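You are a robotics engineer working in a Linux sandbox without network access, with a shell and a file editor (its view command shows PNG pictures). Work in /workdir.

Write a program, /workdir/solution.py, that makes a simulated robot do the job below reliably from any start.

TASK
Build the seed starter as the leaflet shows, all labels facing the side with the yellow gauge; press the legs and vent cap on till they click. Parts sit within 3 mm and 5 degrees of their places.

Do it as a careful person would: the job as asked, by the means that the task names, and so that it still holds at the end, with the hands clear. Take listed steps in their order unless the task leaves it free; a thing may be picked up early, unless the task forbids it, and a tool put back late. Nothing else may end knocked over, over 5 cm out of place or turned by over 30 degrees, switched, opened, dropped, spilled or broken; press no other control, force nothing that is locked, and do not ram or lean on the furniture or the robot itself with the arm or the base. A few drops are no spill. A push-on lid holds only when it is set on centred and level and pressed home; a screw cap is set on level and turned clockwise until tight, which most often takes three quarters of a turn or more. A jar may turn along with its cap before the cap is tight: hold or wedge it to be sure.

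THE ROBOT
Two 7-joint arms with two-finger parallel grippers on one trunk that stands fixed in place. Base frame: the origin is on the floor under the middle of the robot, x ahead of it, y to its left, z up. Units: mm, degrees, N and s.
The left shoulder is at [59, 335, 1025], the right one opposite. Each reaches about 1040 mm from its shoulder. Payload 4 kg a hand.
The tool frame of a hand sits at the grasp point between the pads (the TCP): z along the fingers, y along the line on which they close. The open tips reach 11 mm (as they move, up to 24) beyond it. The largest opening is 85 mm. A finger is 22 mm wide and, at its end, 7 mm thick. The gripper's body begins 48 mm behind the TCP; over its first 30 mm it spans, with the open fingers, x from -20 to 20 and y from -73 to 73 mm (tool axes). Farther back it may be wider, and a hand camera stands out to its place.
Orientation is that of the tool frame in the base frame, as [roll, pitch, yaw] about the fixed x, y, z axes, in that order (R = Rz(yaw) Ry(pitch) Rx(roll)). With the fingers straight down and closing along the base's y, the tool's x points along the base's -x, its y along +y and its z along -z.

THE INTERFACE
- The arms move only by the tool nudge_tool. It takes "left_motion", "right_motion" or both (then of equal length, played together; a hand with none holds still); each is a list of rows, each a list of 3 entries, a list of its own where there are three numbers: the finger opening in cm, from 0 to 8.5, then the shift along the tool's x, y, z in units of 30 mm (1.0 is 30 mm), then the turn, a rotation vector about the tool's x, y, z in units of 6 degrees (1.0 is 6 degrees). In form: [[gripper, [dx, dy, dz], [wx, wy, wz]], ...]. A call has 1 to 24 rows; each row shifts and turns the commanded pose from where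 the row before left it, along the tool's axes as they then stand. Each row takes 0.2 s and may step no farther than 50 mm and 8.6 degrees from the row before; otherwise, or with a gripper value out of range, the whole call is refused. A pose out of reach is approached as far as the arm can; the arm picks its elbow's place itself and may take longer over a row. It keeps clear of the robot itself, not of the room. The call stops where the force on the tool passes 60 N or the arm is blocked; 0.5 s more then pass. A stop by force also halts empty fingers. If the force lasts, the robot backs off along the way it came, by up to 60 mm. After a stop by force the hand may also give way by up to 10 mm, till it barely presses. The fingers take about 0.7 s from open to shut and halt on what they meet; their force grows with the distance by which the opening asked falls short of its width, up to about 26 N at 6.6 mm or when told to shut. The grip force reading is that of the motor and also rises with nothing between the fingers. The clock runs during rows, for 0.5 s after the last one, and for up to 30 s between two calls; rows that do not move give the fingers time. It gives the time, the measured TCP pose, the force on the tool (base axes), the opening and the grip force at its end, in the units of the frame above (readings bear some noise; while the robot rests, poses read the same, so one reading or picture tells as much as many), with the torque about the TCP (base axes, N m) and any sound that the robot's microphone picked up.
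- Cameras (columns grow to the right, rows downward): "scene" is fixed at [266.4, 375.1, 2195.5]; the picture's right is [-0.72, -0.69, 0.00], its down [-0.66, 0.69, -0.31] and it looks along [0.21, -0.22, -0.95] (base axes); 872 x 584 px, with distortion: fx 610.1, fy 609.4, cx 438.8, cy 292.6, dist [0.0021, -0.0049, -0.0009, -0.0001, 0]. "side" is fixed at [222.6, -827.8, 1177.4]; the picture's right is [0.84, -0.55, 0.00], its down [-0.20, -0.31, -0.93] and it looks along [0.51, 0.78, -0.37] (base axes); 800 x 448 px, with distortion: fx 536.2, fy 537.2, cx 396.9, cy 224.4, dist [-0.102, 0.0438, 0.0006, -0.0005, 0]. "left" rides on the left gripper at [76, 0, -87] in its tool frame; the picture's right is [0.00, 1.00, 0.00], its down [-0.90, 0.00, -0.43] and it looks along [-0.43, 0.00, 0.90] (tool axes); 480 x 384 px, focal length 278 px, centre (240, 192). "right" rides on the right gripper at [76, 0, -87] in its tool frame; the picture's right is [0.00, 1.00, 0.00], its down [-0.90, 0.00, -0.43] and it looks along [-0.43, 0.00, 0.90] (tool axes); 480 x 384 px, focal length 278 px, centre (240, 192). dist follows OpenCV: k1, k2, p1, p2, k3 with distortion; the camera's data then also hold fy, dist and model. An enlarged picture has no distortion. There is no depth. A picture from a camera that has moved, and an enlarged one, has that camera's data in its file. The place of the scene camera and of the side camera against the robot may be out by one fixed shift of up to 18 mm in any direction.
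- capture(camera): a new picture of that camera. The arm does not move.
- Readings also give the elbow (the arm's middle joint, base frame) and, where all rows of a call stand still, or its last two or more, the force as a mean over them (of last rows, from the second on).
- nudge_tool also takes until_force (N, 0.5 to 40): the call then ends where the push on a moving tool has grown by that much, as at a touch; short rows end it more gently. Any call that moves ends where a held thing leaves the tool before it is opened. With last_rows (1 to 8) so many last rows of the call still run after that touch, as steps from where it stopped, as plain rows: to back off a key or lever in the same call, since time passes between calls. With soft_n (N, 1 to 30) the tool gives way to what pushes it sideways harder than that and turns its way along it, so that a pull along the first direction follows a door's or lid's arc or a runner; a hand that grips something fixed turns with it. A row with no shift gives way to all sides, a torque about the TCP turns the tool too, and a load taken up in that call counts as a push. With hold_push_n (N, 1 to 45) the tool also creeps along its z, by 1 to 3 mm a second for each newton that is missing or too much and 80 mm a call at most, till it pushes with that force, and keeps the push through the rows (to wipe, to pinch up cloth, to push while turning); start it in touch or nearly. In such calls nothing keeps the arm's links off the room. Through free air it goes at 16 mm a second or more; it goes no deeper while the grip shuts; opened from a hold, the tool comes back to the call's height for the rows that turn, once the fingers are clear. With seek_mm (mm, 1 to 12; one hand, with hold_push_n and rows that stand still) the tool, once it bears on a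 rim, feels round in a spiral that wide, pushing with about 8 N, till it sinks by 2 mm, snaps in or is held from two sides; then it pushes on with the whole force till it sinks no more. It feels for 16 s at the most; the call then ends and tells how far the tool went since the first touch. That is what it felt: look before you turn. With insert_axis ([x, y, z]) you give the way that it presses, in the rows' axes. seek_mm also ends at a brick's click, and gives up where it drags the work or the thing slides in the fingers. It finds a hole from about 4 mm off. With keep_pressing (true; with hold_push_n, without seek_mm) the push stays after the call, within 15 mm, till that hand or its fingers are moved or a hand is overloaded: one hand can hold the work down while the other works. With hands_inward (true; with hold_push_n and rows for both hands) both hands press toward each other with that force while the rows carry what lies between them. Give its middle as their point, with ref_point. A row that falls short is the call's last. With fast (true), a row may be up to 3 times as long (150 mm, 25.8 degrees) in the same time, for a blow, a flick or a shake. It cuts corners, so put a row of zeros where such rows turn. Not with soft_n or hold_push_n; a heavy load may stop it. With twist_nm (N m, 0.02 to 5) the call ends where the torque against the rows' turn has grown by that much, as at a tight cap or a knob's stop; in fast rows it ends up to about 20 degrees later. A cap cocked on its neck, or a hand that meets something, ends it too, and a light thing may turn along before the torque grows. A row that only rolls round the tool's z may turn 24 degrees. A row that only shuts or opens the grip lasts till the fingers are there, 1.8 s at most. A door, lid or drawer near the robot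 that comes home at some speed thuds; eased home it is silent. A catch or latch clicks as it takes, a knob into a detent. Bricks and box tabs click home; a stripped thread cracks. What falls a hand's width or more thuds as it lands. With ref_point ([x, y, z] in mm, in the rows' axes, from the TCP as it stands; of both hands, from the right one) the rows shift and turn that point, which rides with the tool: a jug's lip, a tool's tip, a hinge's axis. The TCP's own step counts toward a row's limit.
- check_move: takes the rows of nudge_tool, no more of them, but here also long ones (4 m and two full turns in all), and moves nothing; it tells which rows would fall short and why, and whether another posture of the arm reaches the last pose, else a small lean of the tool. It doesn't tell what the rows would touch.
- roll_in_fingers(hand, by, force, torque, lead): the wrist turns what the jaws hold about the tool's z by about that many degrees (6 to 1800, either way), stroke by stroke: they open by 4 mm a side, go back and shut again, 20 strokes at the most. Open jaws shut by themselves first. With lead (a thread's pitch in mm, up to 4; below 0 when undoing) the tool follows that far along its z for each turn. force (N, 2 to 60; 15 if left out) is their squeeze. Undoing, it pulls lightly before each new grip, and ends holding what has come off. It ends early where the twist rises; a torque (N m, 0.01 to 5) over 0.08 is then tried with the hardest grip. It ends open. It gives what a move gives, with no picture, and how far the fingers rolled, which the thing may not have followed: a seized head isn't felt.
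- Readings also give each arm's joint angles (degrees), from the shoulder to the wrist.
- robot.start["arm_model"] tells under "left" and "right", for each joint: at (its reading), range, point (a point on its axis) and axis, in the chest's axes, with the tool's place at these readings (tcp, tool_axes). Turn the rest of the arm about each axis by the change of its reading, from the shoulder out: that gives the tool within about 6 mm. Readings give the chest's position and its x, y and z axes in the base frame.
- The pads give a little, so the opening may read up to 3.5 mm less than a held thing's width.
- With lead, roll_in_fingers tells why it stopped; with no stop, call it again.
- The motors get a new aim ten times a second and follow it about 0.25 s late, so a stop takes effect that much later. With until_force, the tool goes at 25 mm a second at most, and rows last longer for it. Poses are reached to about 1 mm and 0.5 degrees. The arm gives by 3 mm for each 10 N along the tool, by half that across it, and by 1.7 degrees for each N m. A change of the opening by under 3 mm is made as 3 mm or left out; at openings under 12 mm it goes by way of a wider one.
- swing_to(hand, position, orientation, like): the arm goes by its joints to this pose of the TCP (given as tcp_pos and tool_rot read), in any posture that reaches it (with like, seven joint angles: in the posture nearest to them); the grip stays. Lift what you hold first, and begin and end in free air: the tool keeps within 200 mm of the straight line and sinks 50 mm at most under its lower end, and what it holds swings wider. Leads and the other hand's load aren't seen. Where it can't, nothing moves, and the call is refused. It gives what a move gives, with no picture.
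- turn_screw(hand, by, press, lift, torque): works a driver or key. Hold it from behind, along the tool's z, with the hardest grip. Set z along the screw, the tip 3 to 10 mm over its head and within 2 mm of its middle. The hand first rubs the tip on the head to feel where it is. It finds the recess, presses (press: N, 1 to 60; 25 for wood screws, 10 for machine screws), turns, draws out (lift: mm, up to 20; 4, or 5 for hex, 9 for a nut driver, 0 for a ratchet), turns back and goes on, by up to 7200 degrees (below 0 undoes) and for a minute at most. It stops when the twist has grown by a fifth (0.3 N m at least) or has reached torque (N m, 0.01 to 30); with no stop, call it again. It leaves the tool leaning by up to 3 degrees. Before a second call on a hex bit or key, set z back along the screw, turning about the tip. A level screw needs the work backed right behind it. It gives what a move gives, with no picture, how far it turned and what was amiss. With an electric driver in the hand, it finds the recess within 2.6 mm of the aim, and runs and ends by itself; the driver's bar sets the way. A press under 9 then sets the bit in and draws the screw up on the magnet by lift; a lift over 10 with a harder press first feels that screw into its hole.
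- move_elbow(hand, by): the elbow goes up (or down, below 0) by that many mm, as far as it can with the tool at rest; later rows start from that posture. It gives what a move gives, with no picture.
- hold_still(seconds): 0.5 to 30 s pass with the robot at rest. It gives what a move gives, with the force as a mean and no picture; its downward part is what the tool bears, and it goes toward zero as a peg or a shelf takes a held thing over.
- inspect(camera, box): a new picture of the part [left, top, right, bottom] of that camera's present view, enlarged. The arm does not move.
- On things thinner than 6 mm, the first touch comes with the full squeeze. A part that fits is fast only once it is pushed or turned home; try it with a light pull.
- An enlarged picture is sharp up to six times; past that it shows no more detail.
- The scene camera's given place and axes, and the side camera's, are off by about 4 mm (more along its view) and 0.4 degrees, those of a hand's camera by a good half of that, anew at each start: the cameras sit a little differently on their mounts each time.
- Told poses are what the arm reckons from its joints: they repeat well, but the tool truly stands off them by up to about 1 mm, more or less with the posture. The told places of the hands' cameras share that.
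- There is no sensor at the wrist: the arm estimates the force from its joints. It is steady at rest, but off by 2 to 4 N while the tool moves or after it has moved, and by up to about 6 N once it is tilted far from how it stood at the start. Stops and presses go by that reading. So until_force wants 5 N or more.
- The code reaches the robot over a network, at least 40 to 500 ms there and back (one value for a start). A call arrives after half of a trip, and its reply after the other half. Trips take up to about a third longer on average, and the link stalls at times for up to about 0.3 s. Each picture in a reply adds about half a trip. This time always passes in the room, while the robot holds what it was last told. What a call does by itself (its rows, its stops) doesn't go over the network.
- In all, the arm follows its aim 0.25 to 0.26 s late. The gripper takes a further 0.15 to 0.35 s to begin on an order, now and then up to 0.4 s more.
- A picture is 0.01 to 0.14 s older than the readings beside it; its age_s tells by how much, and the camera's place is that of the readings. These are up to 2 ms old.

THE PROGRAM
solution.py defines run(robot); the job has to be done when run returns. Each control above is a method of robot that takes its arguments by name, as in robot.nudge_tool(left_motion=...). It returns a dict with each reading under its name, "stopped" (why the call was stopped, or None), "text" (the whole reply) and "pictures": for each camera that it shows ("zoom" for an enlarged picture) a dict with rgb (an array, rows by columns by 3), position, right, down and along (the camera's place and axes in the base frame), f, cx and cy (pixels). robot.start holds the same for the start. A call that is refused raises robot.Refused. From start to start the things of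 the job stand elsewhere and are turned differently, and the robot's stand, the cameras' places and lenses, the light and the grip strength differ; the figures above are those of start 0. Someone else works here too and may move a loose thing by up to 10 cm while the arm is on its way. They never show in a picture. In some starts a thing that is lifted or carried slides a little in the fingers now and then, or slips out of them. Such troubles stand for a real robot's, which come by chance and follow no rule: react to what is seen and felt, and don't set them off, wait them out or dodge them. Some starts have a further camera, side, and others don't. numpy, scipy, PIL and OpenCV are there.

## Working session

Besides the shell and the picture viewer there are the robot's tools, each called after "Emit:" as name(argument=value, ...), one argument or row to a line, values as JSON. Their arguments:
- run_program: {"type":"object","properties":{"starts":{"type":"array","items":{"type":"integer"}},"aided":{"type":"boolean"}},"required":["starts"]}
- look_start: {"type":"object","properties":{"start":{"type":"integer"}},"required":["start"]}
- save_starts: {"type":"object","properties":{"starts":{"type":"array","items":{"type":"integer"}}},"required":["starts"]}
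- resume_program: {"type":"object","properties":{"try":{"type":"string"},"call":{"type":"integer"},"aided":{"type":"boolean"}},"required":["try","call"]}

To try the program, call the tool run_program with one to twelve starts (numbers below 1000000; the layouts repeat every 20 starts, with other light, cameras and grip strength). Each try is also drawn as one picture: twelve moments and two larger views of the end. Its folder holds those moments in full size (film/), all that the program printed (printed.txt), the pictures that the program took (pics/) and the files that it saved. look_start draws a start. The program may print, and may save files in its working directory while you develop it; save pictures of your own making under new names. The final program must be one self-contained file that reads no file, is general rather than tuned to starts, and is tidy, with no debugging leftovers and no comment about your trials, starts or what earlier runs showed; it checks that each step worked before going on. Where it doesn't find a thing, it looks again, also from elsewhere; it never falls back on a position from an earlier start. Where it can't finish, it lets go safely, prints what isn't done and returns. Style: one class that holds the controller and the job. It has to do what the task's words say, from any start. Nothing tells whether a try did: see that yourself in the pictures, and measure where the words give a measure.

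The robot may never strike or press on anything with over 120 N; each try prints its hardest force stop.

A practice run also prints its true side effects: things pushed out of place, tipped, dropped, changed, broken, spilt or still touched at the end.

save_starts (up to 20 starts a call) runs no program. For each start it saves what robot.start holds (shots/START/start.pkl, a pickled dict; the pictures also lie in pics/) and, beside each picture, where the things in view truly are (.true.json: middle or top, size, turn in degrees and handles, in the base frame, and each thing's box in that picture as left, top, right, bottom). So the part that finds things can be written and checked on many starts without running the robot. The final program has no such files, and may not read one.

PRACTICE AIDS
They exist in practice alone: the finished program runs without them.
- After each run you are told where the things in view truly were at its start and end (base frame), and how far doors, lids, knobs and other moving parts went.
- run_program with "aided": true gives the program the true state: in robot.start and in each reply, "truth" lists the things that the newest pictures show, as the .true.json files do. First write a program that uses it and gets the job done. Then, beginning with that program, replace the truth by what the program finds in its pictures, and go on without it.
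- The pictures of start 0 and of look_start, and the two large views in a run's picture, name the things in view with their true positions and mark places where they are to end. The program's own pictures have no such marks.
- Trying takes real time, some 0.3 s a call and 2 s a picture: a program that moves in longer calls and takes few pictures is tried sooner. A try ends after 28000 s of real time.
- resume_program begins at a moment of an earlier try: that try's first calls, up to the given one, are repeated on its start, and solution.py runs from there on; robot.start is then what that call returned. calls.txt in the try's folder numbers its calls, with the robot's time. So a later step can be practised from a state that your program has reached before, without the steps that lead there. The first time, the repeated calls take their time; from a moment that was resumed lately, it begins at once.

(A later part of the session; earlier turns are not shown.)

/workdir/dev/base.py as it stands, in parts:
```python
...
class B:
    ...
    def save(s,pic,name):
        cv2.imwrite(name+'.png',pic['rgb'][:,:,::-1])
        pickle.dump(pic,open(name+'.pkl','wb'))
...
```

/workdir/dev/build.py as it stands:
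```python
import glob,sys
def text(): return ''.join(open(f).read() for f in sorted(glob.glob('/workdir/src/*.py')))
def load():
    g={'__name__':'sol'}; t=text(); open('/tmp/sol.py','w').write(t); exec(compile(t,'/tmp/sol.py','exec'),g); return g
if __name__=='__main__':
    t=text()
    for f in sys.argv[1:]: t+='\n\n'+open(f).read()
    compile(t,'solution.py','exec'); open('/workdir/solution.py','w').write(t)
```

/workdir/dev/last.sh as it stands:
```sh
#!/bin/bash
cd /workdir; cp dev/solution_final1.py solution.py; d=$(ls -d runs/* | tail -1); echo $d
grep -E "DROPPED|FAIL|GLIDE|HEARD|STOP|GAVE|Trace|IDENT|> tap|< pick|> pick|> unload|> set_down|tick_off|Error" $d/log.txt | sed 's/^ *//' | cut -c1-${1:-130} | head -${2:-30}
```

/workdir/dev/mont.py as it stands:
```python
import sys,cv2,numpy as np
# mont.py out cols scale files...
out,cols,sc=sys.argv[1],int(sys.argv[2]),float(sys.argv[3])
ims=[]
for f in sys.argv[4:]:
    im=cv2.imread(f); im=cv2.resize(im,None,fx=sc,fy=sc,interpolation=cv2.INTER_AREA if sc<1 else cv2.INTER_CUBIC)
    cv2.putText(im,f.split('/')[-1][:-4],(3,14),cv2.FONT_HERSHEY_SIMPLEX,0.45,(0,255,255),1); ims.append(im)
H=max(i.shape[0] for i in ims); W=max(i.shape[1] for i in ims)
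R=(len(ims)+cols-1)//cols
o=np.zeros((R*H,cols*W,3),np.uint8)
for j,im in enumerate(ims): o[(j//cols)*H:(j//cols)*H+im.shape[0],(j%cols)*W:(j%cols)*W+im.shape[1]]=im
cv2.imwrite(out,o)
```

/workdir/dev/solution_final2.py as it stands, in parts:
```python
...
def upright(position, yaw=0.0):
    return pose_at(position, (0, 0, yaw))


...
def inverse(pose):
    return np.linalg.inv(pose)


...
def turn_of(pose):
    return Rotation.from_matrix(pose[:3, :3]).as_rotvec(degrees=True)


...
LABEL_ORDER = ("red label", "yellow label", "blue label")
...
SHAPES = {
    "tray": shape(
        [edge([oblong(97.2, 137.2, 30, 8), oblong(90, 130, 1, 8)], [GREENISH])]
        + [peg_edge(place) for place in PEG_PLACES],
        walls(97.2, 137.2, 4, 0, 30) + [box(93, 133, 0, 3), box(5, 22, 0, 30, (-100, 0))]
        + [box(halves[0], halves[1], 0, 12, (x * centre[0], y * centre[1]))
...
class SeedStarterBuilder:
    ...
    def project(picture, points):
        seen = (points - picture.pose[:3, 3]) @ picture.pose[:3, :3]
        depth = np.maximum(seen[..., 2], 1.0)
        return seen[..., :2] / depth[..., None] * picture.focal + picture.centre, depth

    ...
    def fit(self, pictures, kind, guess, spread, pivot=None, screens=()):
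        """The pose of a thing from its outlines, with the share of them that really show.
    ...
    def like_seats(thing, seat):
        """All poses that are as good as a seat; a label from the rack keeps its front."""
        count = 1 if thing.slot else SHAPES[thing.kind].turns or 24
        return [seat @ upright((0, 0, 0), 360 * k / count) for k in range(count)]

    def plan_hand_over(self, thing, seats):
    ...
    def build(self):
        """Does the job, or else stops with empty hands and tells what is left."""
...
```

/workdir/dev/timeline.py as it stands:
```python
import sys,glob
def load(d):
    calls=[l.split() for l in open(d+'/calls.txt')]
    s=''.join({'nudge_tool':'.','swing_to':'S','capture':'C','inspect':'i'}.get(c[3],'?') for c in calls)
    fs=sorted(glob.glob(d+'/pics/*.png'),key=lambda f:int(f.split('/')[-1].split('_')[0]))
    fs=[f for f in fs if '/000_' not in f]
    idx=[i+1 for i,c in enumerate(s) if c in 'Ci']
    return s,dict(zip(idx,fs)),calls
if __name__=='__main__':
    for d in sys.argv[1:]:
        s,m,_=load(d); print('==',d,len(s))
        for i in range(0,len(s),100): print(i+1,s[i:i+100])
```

View /tmp/m042.png

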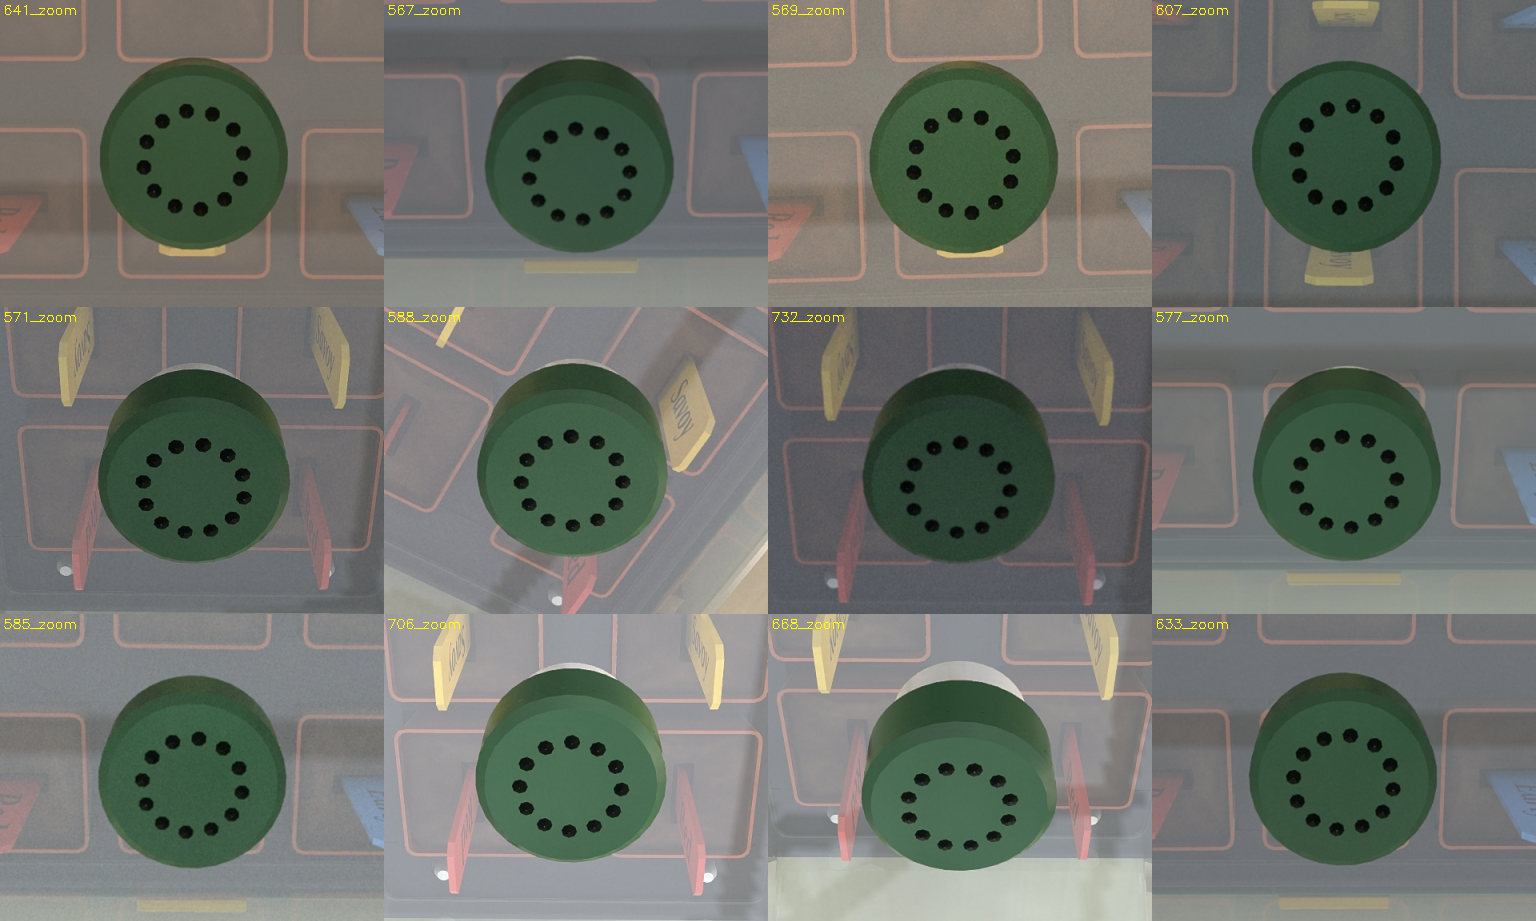

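```bash
cd /workdir && python - <<'E'
import sys,glob
sys.path.insert(0,'dev')
from timeline import load
st,m,_=load('runs/042_start90')
ks=[k for k in m if 425<=k<=545]
print([(k,m[k].split('/')[-1]) for k in ks])
open('/tmp/l.txt','w').write(' '.join(m[k] for k in ks))
E
python dev/mont.py /tmp/m90.png 6 0.62 $(cat /tmp/l.txt)
```

```text
[(430, '480_zoom.png'), (432, '482_zoom.png'), (440, '491_zoom.png'), (441, '492_zoom.png'), (447, '498_zoom.png'), (450, '501_zoom.png'), (462, '513_zoom.png'), (464, '515_zoom.png'), (466, '518_zoom.png'), (473, '525_zoom.png'), (487, '540_zoom.png'), (488, '541_zoom.png'), (494, '547_zoom.png'), (497, '550_zoom.png'), (509, '562_zoom.png'), (511, '564_zoom.png'), (513, '566_zoom.png'), (520, '574_zoom.png'), (534, '588_zoom.png'), (535, '589_zoom.png'), (541, '596_zoom.png'), (544, '599_zoom.png')]
```

View /tmp/m90.png

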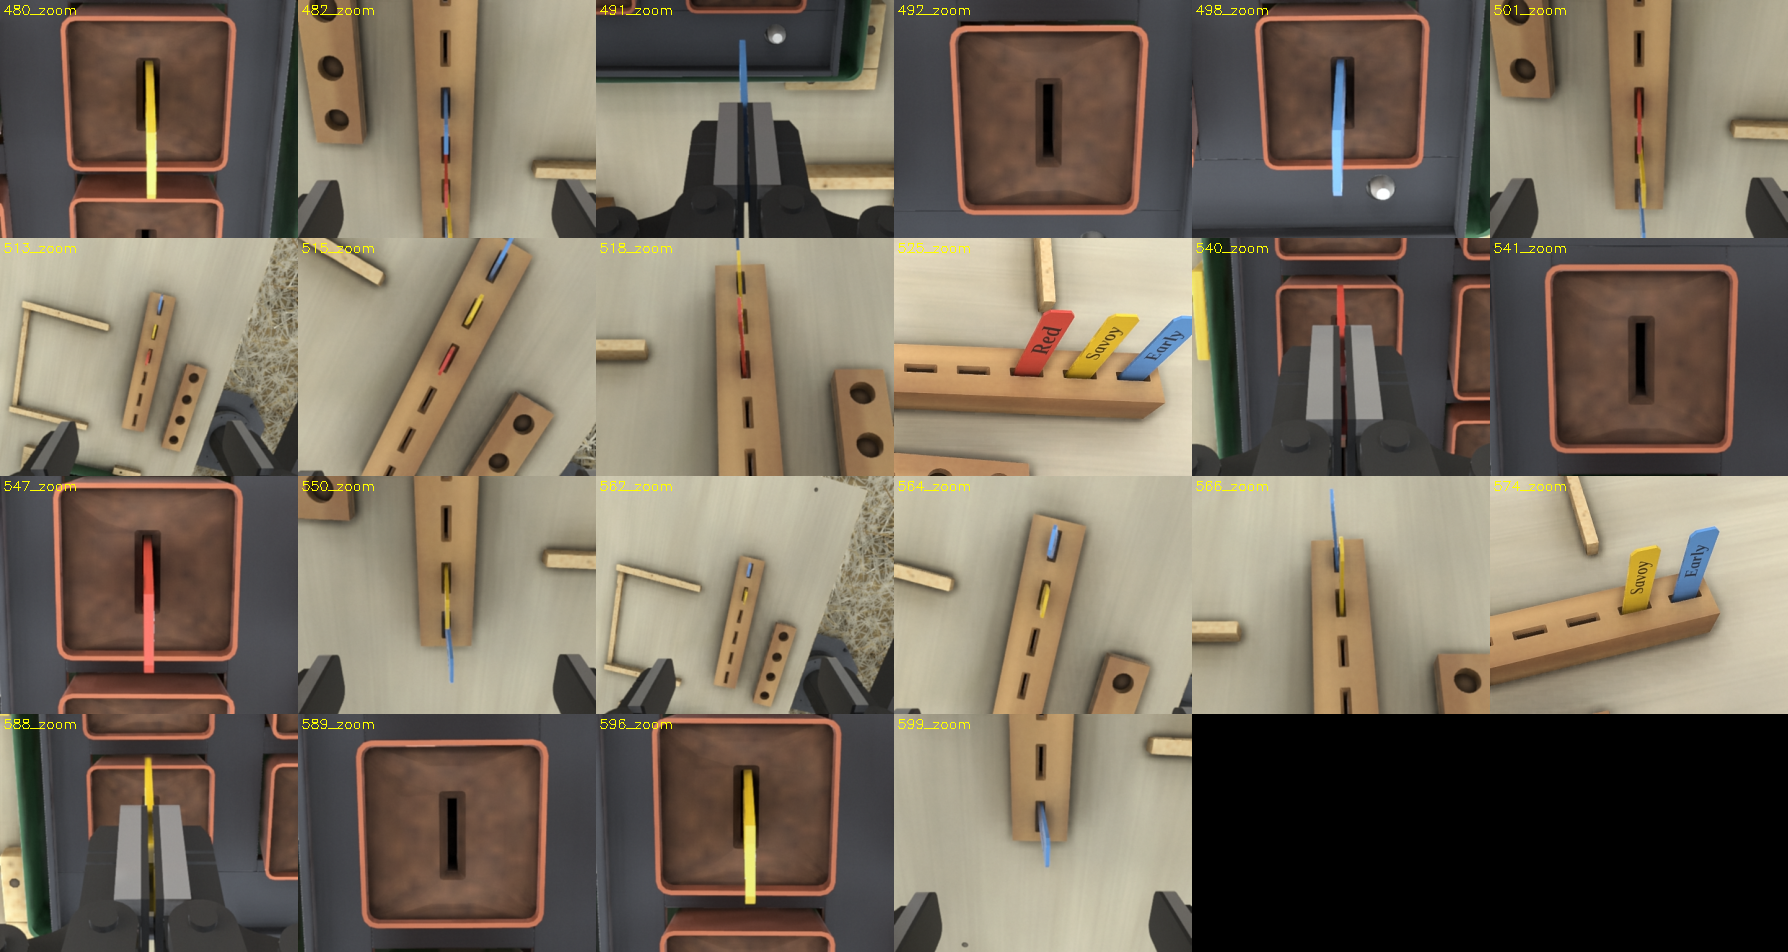

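```bash
cd /workdir && python - <<'E'
from PIL import Image, ImageOps
fs=['runs/042_start84/pics/571_zoom.png','runs/042_start89/pics/706_zoom.png','runs/042_start90/pics/668_zoom.png']
ims=[ImageOps.autocontrast(Image.open(f).convert('RGB')) for f in fs]
print([i.size for i in ims])
W=Image.new('RGB',(1440,1300))
for k,i in enumerate(ims[:2]):
    w,h=i.size
    W.paste(i.crop((0,0,w,int(h*0.45))).resize((1440,520),Image.LANCZOS),(0,k*520))
i=ims[2];w,h=i.size
W.paste(i.crop((0,0,w,int(h*0.25))).resize((1440,260),Image.LANCZOS),(0,1040))
W.save('/tmp/faces.png')
E
```

```text
[(480, 384), (480, 384), (480, 384)]
```

View /tmp/faces.png

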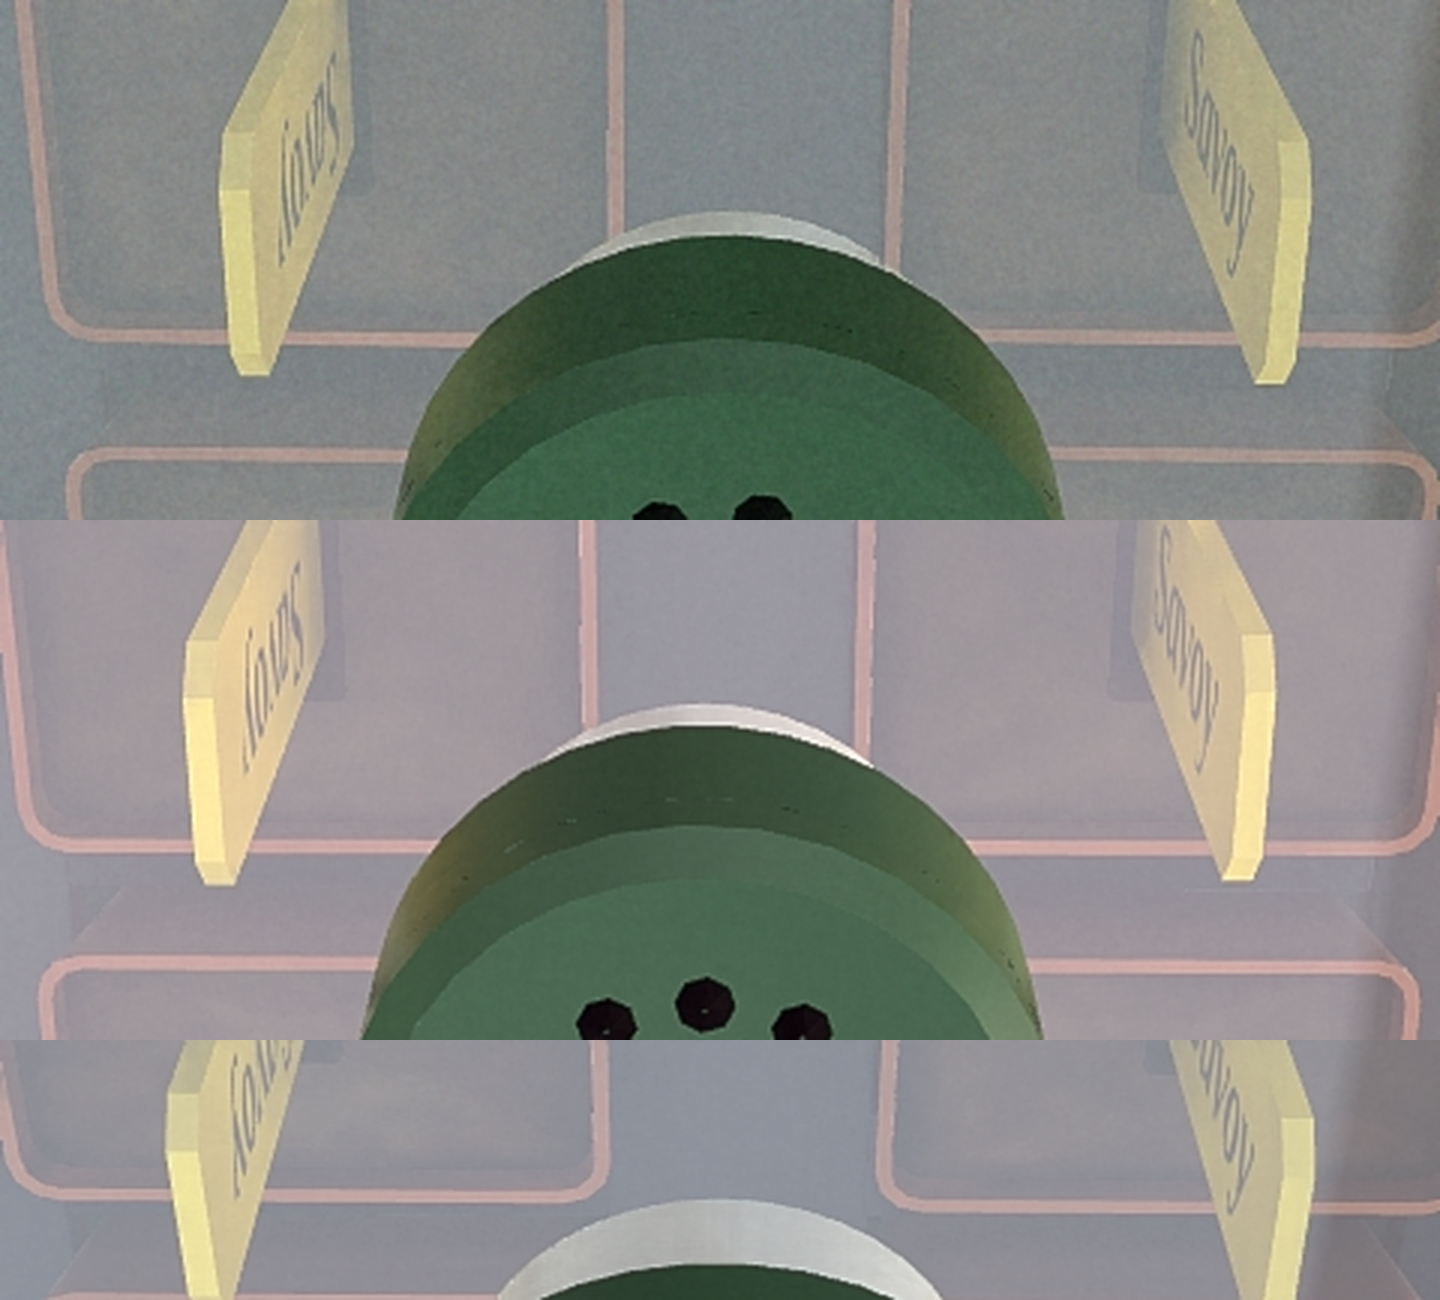

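```bash
cd /workdir && tail -45 runs/042_start89/calls.txt | cut -c1-160; python - <<'E'
import sys,glob
sys.path.insert(0,'dev')
from timeline import load
st,m,_=load('runs/042_start89')
ks=[k for k in m if 560<=k]
print([(k,m[k].split('/')[-1]) for k in ks])
open('/tmp/l.txt','w').write(' '.join(m[k] for k in ks))
E
python dev/mont.py /tmp/m89.png 5 0.7 $(cat /tmp/l.txt)
```

```text
607 1247.4 s nudge_tool
608 1247.7 s capture
609 1251.2 s nudge_tool
610 1251.3 s inspect
611 1255.4 s nudge_tool
612 1256.9 s nudge_tool
613 1259.2 s nudge_tool
614 1261.3 s nudge_tool
615 1263.2 s nudge_tool
616 1265.3 s nudge_tool
617 1269.6 s nudge_tool
618 1269.7 s inspect
619 1270.0 s inspect
620 1271.3 s nudge_tool
621 1276.8 s nudge_tool
622 1278.4 s nudge_tool
623 1279.5 s nudge_tool
624 1280.5 s nudge_tool
625 1281.6 s nudge_tool
626 1282.7 s nudge_tool
627 1283.9 s nudge_tool
628 1284.9 s nudge_tool
629 1286.0 s nudge_tool
630 1287.1 s nudge_tool
631 1288.2 s nudge_tool
632 1289.0 s nudge_tool
633 1290.8 s nudge_tool
634 1291.9 s nudge_tool
635 1294.2 s nudge_tool
636 1299.3 s nudge_tool
637 1303.4 s nudge_tool
638 1304.5 s nudge_tool
639 1305.5 s nudge_tool
640 1306.6 s nudge_tool
641 1307.7 s nudge_tool
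642 1308.8 s nudge_tool
643 1309.8 s nudge_tool
644 1310.9 s nudge_tool
645 1311.8 s nudge_tool
646 1312.9 s nudge_tool
647 1314.8 s nudge_tool
648 1315.0 s inspect
649 1316.2 s nudge_tool
650 1317.1 s nudge_tool
651 1322.0 s swing_to
[(561, '616_zoom.png'), (566, '621_left.png'), (577, '633_left.png'), (578, '634_zoom.png'), (587, '643_left.png'), (588, '644_zoom.png'), (597, '653_left.png'), (598, '654_zoom.png'), (608, '665_left.png'), (610, '667_zoom.png'), (618, '675_zoom.png'), (619, '676_zoom.png'), (648, '706_zoom.png')]
```

View /tmp/m89.png

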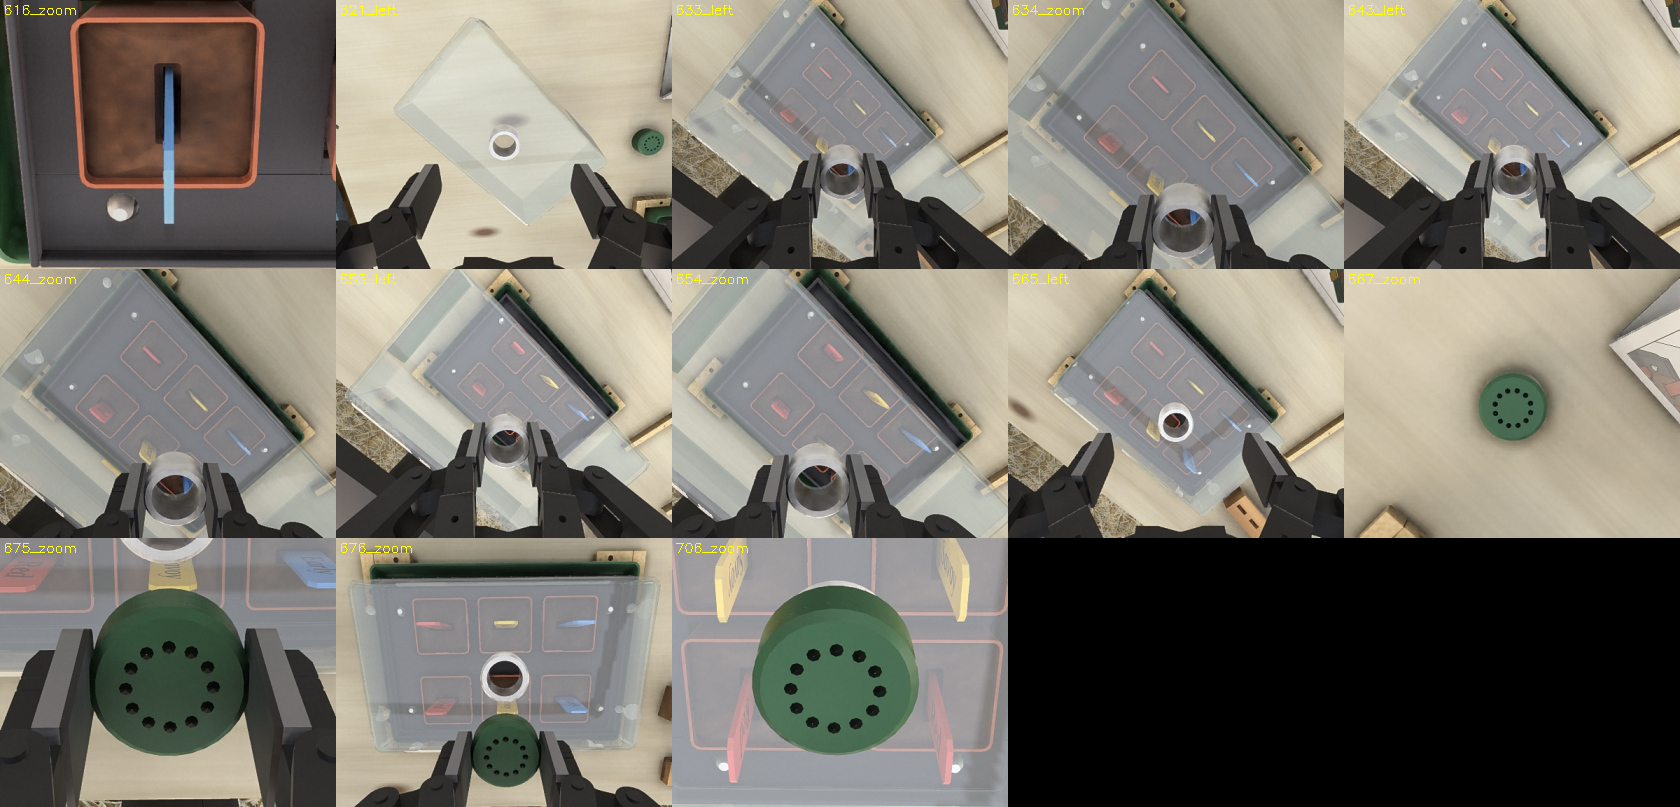

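```bash
cd /workdir && ls runs/042_start89 runs/042_start89/film; cat runs/042_start89/pics/706_zoom.json; sed -n 1,140p src/40_vision.py; grep -n "CLICKING\|CAP_LEVEL\|CHIMNEY_TOP\|^ENTRY\|^SLACK" src/20_parts.py
```

```text
runs/042_start89:
calls.txt
film
film.png
pics
printed.txt
solution.py

runs/042_start89/film:
00_0s.png
01_42s.png
02_94s.png
03_146s.png
04_205s.png
05_322s.png
06_446s.png
07_687s.png
08_806s.png
09_949s.png
10_1174s.png
11_1322s.png
{"position": [511.5, -55.9, 1036.7], "right": [-0.9999, 0.0021, -0.0175], "down": [-0.0056, 0.9043, 0.427], "along": [0.0166, 0.4271, -0.9041], "f": 987.2, "cx": 224.0, "cy": 142.2, "age_s": 0.026}    # ------------------------------------------------------------------------------- pictures

    def unpack(self, shot, camera):
        """A picture with its camera's pose as corrected by the calibration."""
        told = np.eye(4)
        told[:3] = np.c_[shot["right"], shot["down"], shot["along"], shot["position"]]
        picture = Record(rgb=cv2.GaussianBlur(np.asarray(shot["rgb"], np.float32), (0, 0), 0.6),
                         focal=np.array([shot["f"], shot.get("fy", shot["f"])]),
                         centre=np.array([shot["cx"], shot["cy"]]) - 0.5,
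                         camera=camera, told=told, screens=[])
        if camera in HANDS:
            # The readings and the pictures tell a hand's place with a steady offset between them.
            offset = (told @ inverse(CAMERA_MOUNT) - self.tool(camera))[:3, 3]
            self.offset[camera] = 0.7 * self.offset.get(camera, offset) + 0.3 * offset
            told[:3, 3] -= self.offset[camera]
            picture.pose = told @ self.camera_error[camera]
            picture.screens = hand_screens(told @ inverse(CAMERA_MOUNT), self.opening(camera))
        else:
            picture.pose = self.camera_error[camera] @ told
        return picture

    def capture(self, camera):
        return self.unpack(self.robot.capture(camera=camera)["pictures"][camera], camera)

    def enlarge(self, camera, low, high):
        reply = self.robot.inspect(camera=camera, box=[int(round(v)) for v in (*low, *high)])
        return self.unpack(reply["pictures"]["zoom"], camera)

    def close_up(self, hand, points, margin=6.0):
        """The hand camera's picture, enlarged to the part that shows the points."""
        view = self.view_from(hand, self.tool(hand), self.opening(hand))
        pixels, depth = self.project(view, points)
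        size = np.array(view.rgb.shape[1::-1])
        pad = margin * view.focal[0] / np.median(depth)
        low, high = np.clip([pixels.min(0) - pad, pixels.max(0) + pad], 0, size)
        half = size / 2 * np.clip(((high - low) / size).max(), 1 / 6, 1)
        if half[0] > 0.45 * size[0]:
            return self.capture(hand)
        middle = np.clip((low + high) / 2, half, size - half)
        return self.enlarge(hand, middle - half, middle + half)

    def view_from(self, hand, tool, opening):
        """The geometry of the picture that a hand would take at a pose."""
        view = Record(**vars(self.lens[hand]))
        view.pose = tool @ CAMERA_MOUNT @ self.camera_error[hand]
        view.screens = hand_screens(tool, opening)
        return view

    @staticmethod
    def project(picture, points):
        seen = (points - picture.pose[:3, 3]) @ picture.pose[:3, :3]
        depth = np.maximum(seen[..., 2], 1.0)
        return seen[..., :2] / depth[..., None] * picture.focal + picture.centre, depth

    @staticmethod
    def sample(picture, pixels):
        pixels = pixels.astype(np.float32)
        return cv2.remap(picture.rgb, pixels[..., 0], pixels[..., 1], cv2.INTER_LINEAR,
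                         borderMode=cv2.BORDER_REPLICATE)

    def in_sight(self, picture, points, screens=()):
        """Which points lie in the picture and behind none of the screens' boxes."""
        pixels, _ = self.project(picture, points)
        seen = ((pixels > 3) & (pixels < np.array(picture.rgb.shape[1::-1]) - 4)).all(-1)
        for pose, boxes in list(screens) + picture.screens:
            local = inverse(pose)
            eye = carried(local, picture.pose[:3, 3])
            seen &= crossing(boxes + np.repeat((-0.8, 0.8), 3), eye,
                             carried(local, points) - eye) > 1
        return seen

    # -------------------------------------------------------------- fitting models to edges

    def outline(self, picture, kind, pose, screens=()):
        """Visible points of a thing's outlines (own frame), their normals and their pieces."""
        edges = SHAPES[kind].edges
        pixels = [self.project(picture, carried(pose, piece.points))[0] for piece in edges]
        corners = [cv2.convexHull(each.astype(np.float32), returnPoints=False)[:, 0]
                   for each in pixels]
        eye = carried(inverse(pose), picture.pose[:3, 3])
        sides = []
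        for each, index in zip(pixels, corners):
            run = each[np.roll(index, -1)] - each[index]
            length = np.linalg.norm(run, axis=1) + 1e-9
            sides.append((each[index], np.c_[run[:, 1], -run[:, 0]] / length[:, None], length))
        points, normals, pieces = [np.zeros((0, 3))], [np.zeros((0, 2))], [np.zeros(0, int)]
        for number, (piece, index) in enumerate(zip(edges, corners)):
            aloft = eye - piece.points[-1]
            if piece.facing and aloft[2] < 0.5 * np.linalg.norm(aloft):
                continue
            _, normal, length = sides[number]
            way = np.r_[0, np.cumsum(length)]
            stops = np.arange(1.0, way[-1], np.clip(way[-1] / 160, 2, 12))
            side = np.searchsorted(way, stops) - 1
            share = ((stops - way[side]) / length[side])[:, None]
            point = ((1 - share) * piece.points[index][side]
                     + share * piece.points[np.roll(index, -1)][side])
            pixel = self.project(picture, carried(pose, point))[0]
            keep = np.ones(len(point), bool)
            for other in (*piece.within, *piece.beyond):
                start, outward, _ = sides[other]
                inside = (((pixel[:, None] - start) * outward).sum(-1) < 0).all(1)
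                keep &= inside == (other in piece.within)
            points.append(point[keep])
            normals.append(normal[side][keep])
            pieces.append(np.full(keep.sum(), number))
        points, normals, pieces = np.vstack(points), np.vstack(normals), np.concatenate(pieces)
        seen = self.in_sight(picture, carried(pose, points), screens)
        return points[seen], normals[seen], pieces[seen]

    def profiles(self, picture, kind, pose, pivot, screens, reach):
        """Colours and edge strengths across the outline, and how it moves with the pose."""
        points, normals, pieces = self.outline(picture, kind, pose, screens)
        if len(points) < 4:
            return None
        world = carried(pose, points)
        pixels, depth = self.project(picture, world)
        scale = picture.focal[0] / np.median(depth)
        half = int(np.ceil(reach * scale)) + 7
        across = np.arange(-half, half + 1.0)
        line = pixels[:, None] + normals[:, None] * across[:, None]
        along = np.c_[-normals[:, 1], normals[:, 0]][:, None]
        colours = np.mean([self.sample(picture, line + along * k) for k in (-2, -1, 0, 1, 2)], 0)
        logs = np.log(colours + 8)
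        drop = np.zeros_like(logs)
        drop[:, 2:-2] = (logs[:, :-4] + logs[:, 1:-3] - logs[:, 3:-1] - logs[:, 4:]) / 2
        strength = np.zeros(drop.shape[:2])
        for number in np.unique(pieces):
            tints = SHAPES[kind].edges[number].tints
            strength[pieces == number] = (drop[pieces == number] @ tints).max(-1)
        local = carried(inverse(pivot), world)
        slopes = np.stack([
            ((self.project(picture, carried(pivot @ pose_at(step[:3], step[3:]), local))[0]
              - pixels) * normals).sum(1) for step in np.eye(6) * 0.01], 1) / 0.01
        return Record(colours=colours, strength=np.maximum(strength, 0), slopes=slopes,
                      half=half, scale=scale)

    @staticmethod
    def edge_places(cut, window):
        """Offsets of the edges next to the outline, where inner and outer colour mix evenly."""
20:SLOT_FLOOR, CHIMNEY_TOP, LEG_HOLD, LABEL_HOLD = 28.0, 109.0, 24.0, 56.0
22:ENTRY = {"leg": 9, "deck": 10, "pot": 46, "dome": 62, "cap": 13, **dict.fromkeys(LABEL_ORDER, 33)}
24:SLACK = {"leg": 4.5, "deck": 4, "pot": 8, "dome": 1.5, "cap": 6.5,
26:CAP_LEVEL = 96.0
31:CLICKING = {"leg": (40, 10), "cap": (16, 0)}
115:         box(15, 15, 85, CHIMNEY_TOP)]),
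```

```bash
cd /workdir && sed -n 16,34p src/20_parts.py && cat > dev/t_capseat.py <<'E'
import sys,json,numpy as np,cv2
sys.path.insert(0,'/workdir/dev')
import build
from timeline import load
from PIL import Image
g=build.load(); B=g['SeedStarterBuilder']; R=g['Record']
b=B.__new__(B); b.things=[]; b.table=740
tiles=[]
for d in sys.argv[2:]:
    st,m,_=load(d); f=m[max(m)]; j=json.load(open(f[:-3]+'json'))
    rgb=np.array(Image.open(f).convert('RGB'))
    told=np.eye(4); told[:3]=np.c_[j['right'],j['down'],j['along'],j['position']]
    p=R(rgb=cv2.GaussianBlur(rgb.astype(np.float32),(0,0),0.6),focal=np.array([j['f']]*2),centre=np.array([j['cx'],j['cy']])-0.5,camera='left',told=told,pose=told,screens=[])
    z=740+g['DECK_LEVEL']+g['DECK_PLATE']+g['CAP_LEVEL']
    ray=told[:3,:3]@np.r_[((240,192)-p.centre)/p.focal,1]
    pt=told[:3,3]+ray*(z+8-told[2,3])/ray[2]
    pose=g['upright']((*pt[:2],z))
    for sp in ((4,4,6,.5,.5,1),(1.5,1.5,4,.5,.5,1)): pose,sc=b.fit([p],'cap',pose,sp)
    print(d,'foot above seat %.1f'%(pose[2,3]-z),'score %.2f'%sc)
    im=rgb.copy()
    for dz,c in ((-11,(0,255,0)),(-17,(255,0,0))):
        px=b.project(p,g['carried'](pose,g['ring'](15,dz)))[0]
        for q in px: cv2.circle(im,tuple(int(round(v)) for v in q),1,c,-1)
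    cv2.putText(im,d[-3:],(5,20),0,0.7,(255,255,0),2)
    tiles.append(im[:200,80:400])
while len(tiles)%4: tiles.append(tiles[0]*0)
Image.fromarray(np.vstack([np.hstack(tiles[i:i+4]) for i in range(0,len(tiles),4)])).resize((1920,300*len(tiles)//4),Image.LANCZOS).save(sys.argv[1])
E
python dev/t_capseat.py /tmp/capseat.png runs/042_start{80,81,82,83,84,85,86,87,88,89,90,91}
```

```text
POT_PLACES = list(product((36, -36), (60, 0, -60)))     # the back row, then the front row
LABEL_ORDER = ("red label", "yellow label", "blue label")
RACK_PLACES = (-95, -57, -19, 19, 57, 95)
TRAY_FLOOR, DECK_LEVEL, DECK_PLATE, RACK_FLOOR = 4.0, 44.0, 6.5, 6.0
SLOT_FLOOR, CHIMNEY_TOP, LEG_HOLD, LABEL_HOLD = 28.0, 109.0, 24.0, 56.0
# How far above its seat a part may first touch what takes it.
ENTRY = {"leg": 9, "deck": 10, "pot": 46, "dome": 62, "cap": 13, **dict.fromkeys(LABEL_ORDER, 33)}
# How far short of its seat a part may come to rest and still be in.
SLACK = {"leg": 4.5, "deck": 4, "pot": 8, "dome": 1.5, "cap": 6.5,
         **dict.fromkeys(LABEL_ORDER, 16)}
CAP_LEVEL = 96.0
# How far a thing may seem to reach into what it lies on.
SINKAGE = 4.0
SLENDER = ("leg", *LABEL_ORDER)
# Parts that click, with the height at which finger tips can bear on them and the opening for it.
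CLICKING = {"leg": (40, 10), "cap": (16, 0)}
CONVINCING = {"dome": 0.3, "rack": 0.4, "pot": 0.45}


runs/042_start80 foot above seat 2.6 score 0.93
runs/042_start81 foot above seat 3.7 score 0.97
runs/042_start82 foot above seat 0.6 score 0.94
runs/042_start83 foot above seat 2.5 score 1.00
runs/042_start84 foot above seat 5.1 score 0.97
runs/042_start85 foot above seat 3.5 score 0.98
runs/042_start86 foot above seat -0.8 score 0.94
runs/042_start87 foot above seat 3.8 score 1.00
runs/042_start88 foot above seat 5.1 score 1.00
runs/042_start89 foot above seat -1.2 score 0.96
runs/042_start90 foot above seat 3.4 score 0.98
runs/042_start91 foot above seat 0.7 score 1.00
```

View /tmp/capseat.png

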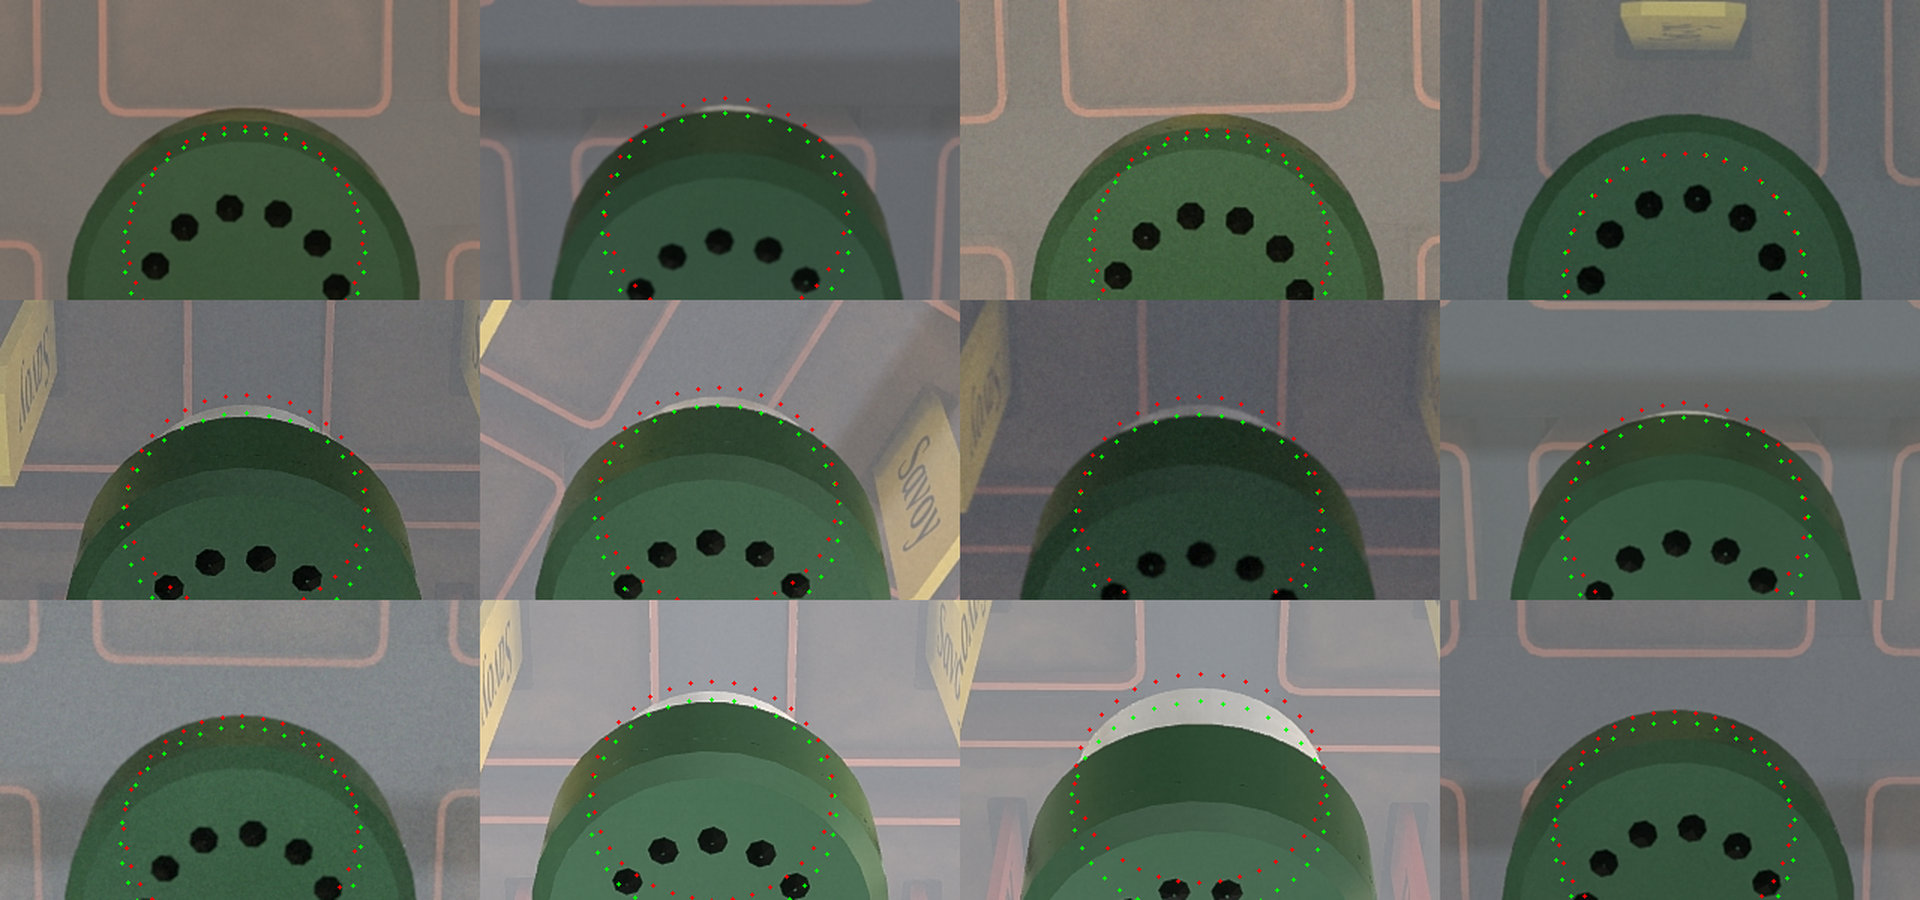

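```bash
cd /workdir && python - <<'E'
p='src/50_plan.py'; t=open(p).read()
old='''        """All poses that are as good as a seat; a label from the rack keeps its front."""
        count = 1 if thing.slot else SHAPES[thing.kind].turns or 24
        return [seat @ upright((0, 0, 0), 360 * k / count) for k in range(count)]
'''
new='''        """All poses that are as good as a seat; a label that stands keeps its front."""
        count = SHAPES[thing.kind].turns or 24
        seats = [seat @ upright((0, 0, 0), 360 * k / count) for k in range(count)]
        alike = [each for each in seats if thing.kind in LABEL_ORDER
                 and np.linalg.norm(turn_of(inverse(each) @ thing.pose)) < 45]
        return alike or seats
'''
assert old in t; open(p,'w').write(t.replace(old,new))
E
grep -n "like_seats\|def on_edge" -A0 src/*.py; grep -n "def on_edge" -A6 src/20_parts.py; python dev/build.py dev/hook.py dev/x_drop2.py; sed -i 's/solution_final1/solution_final2/' dev/last.sh
```

```text
src/20_parts.py:144:def on_edge(thing):
--
src/50_plan.py:182:    def like_seats(thing, seat):
--
src/50_plan.py:261:                      for plan in [planner(thing, self.like_seats(thing, seat))] if plan]
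--
src/60_skills.py:286:        return min(self.like_seats(thing, self.seat_of(step)),
144:def on_edge(thing):
145-    return thing.kind in LABEL_ORDER and abs(thing.pose[2, 1]) > 0.5
146-
147-
148-# Red against green, blue against both, and lightness, all relative to the table; with spreads.
149-MATERIALS = {
150-    "table": ((0.02, -0.03, -0.15), (0.06, 0.07, 0.45)),
```

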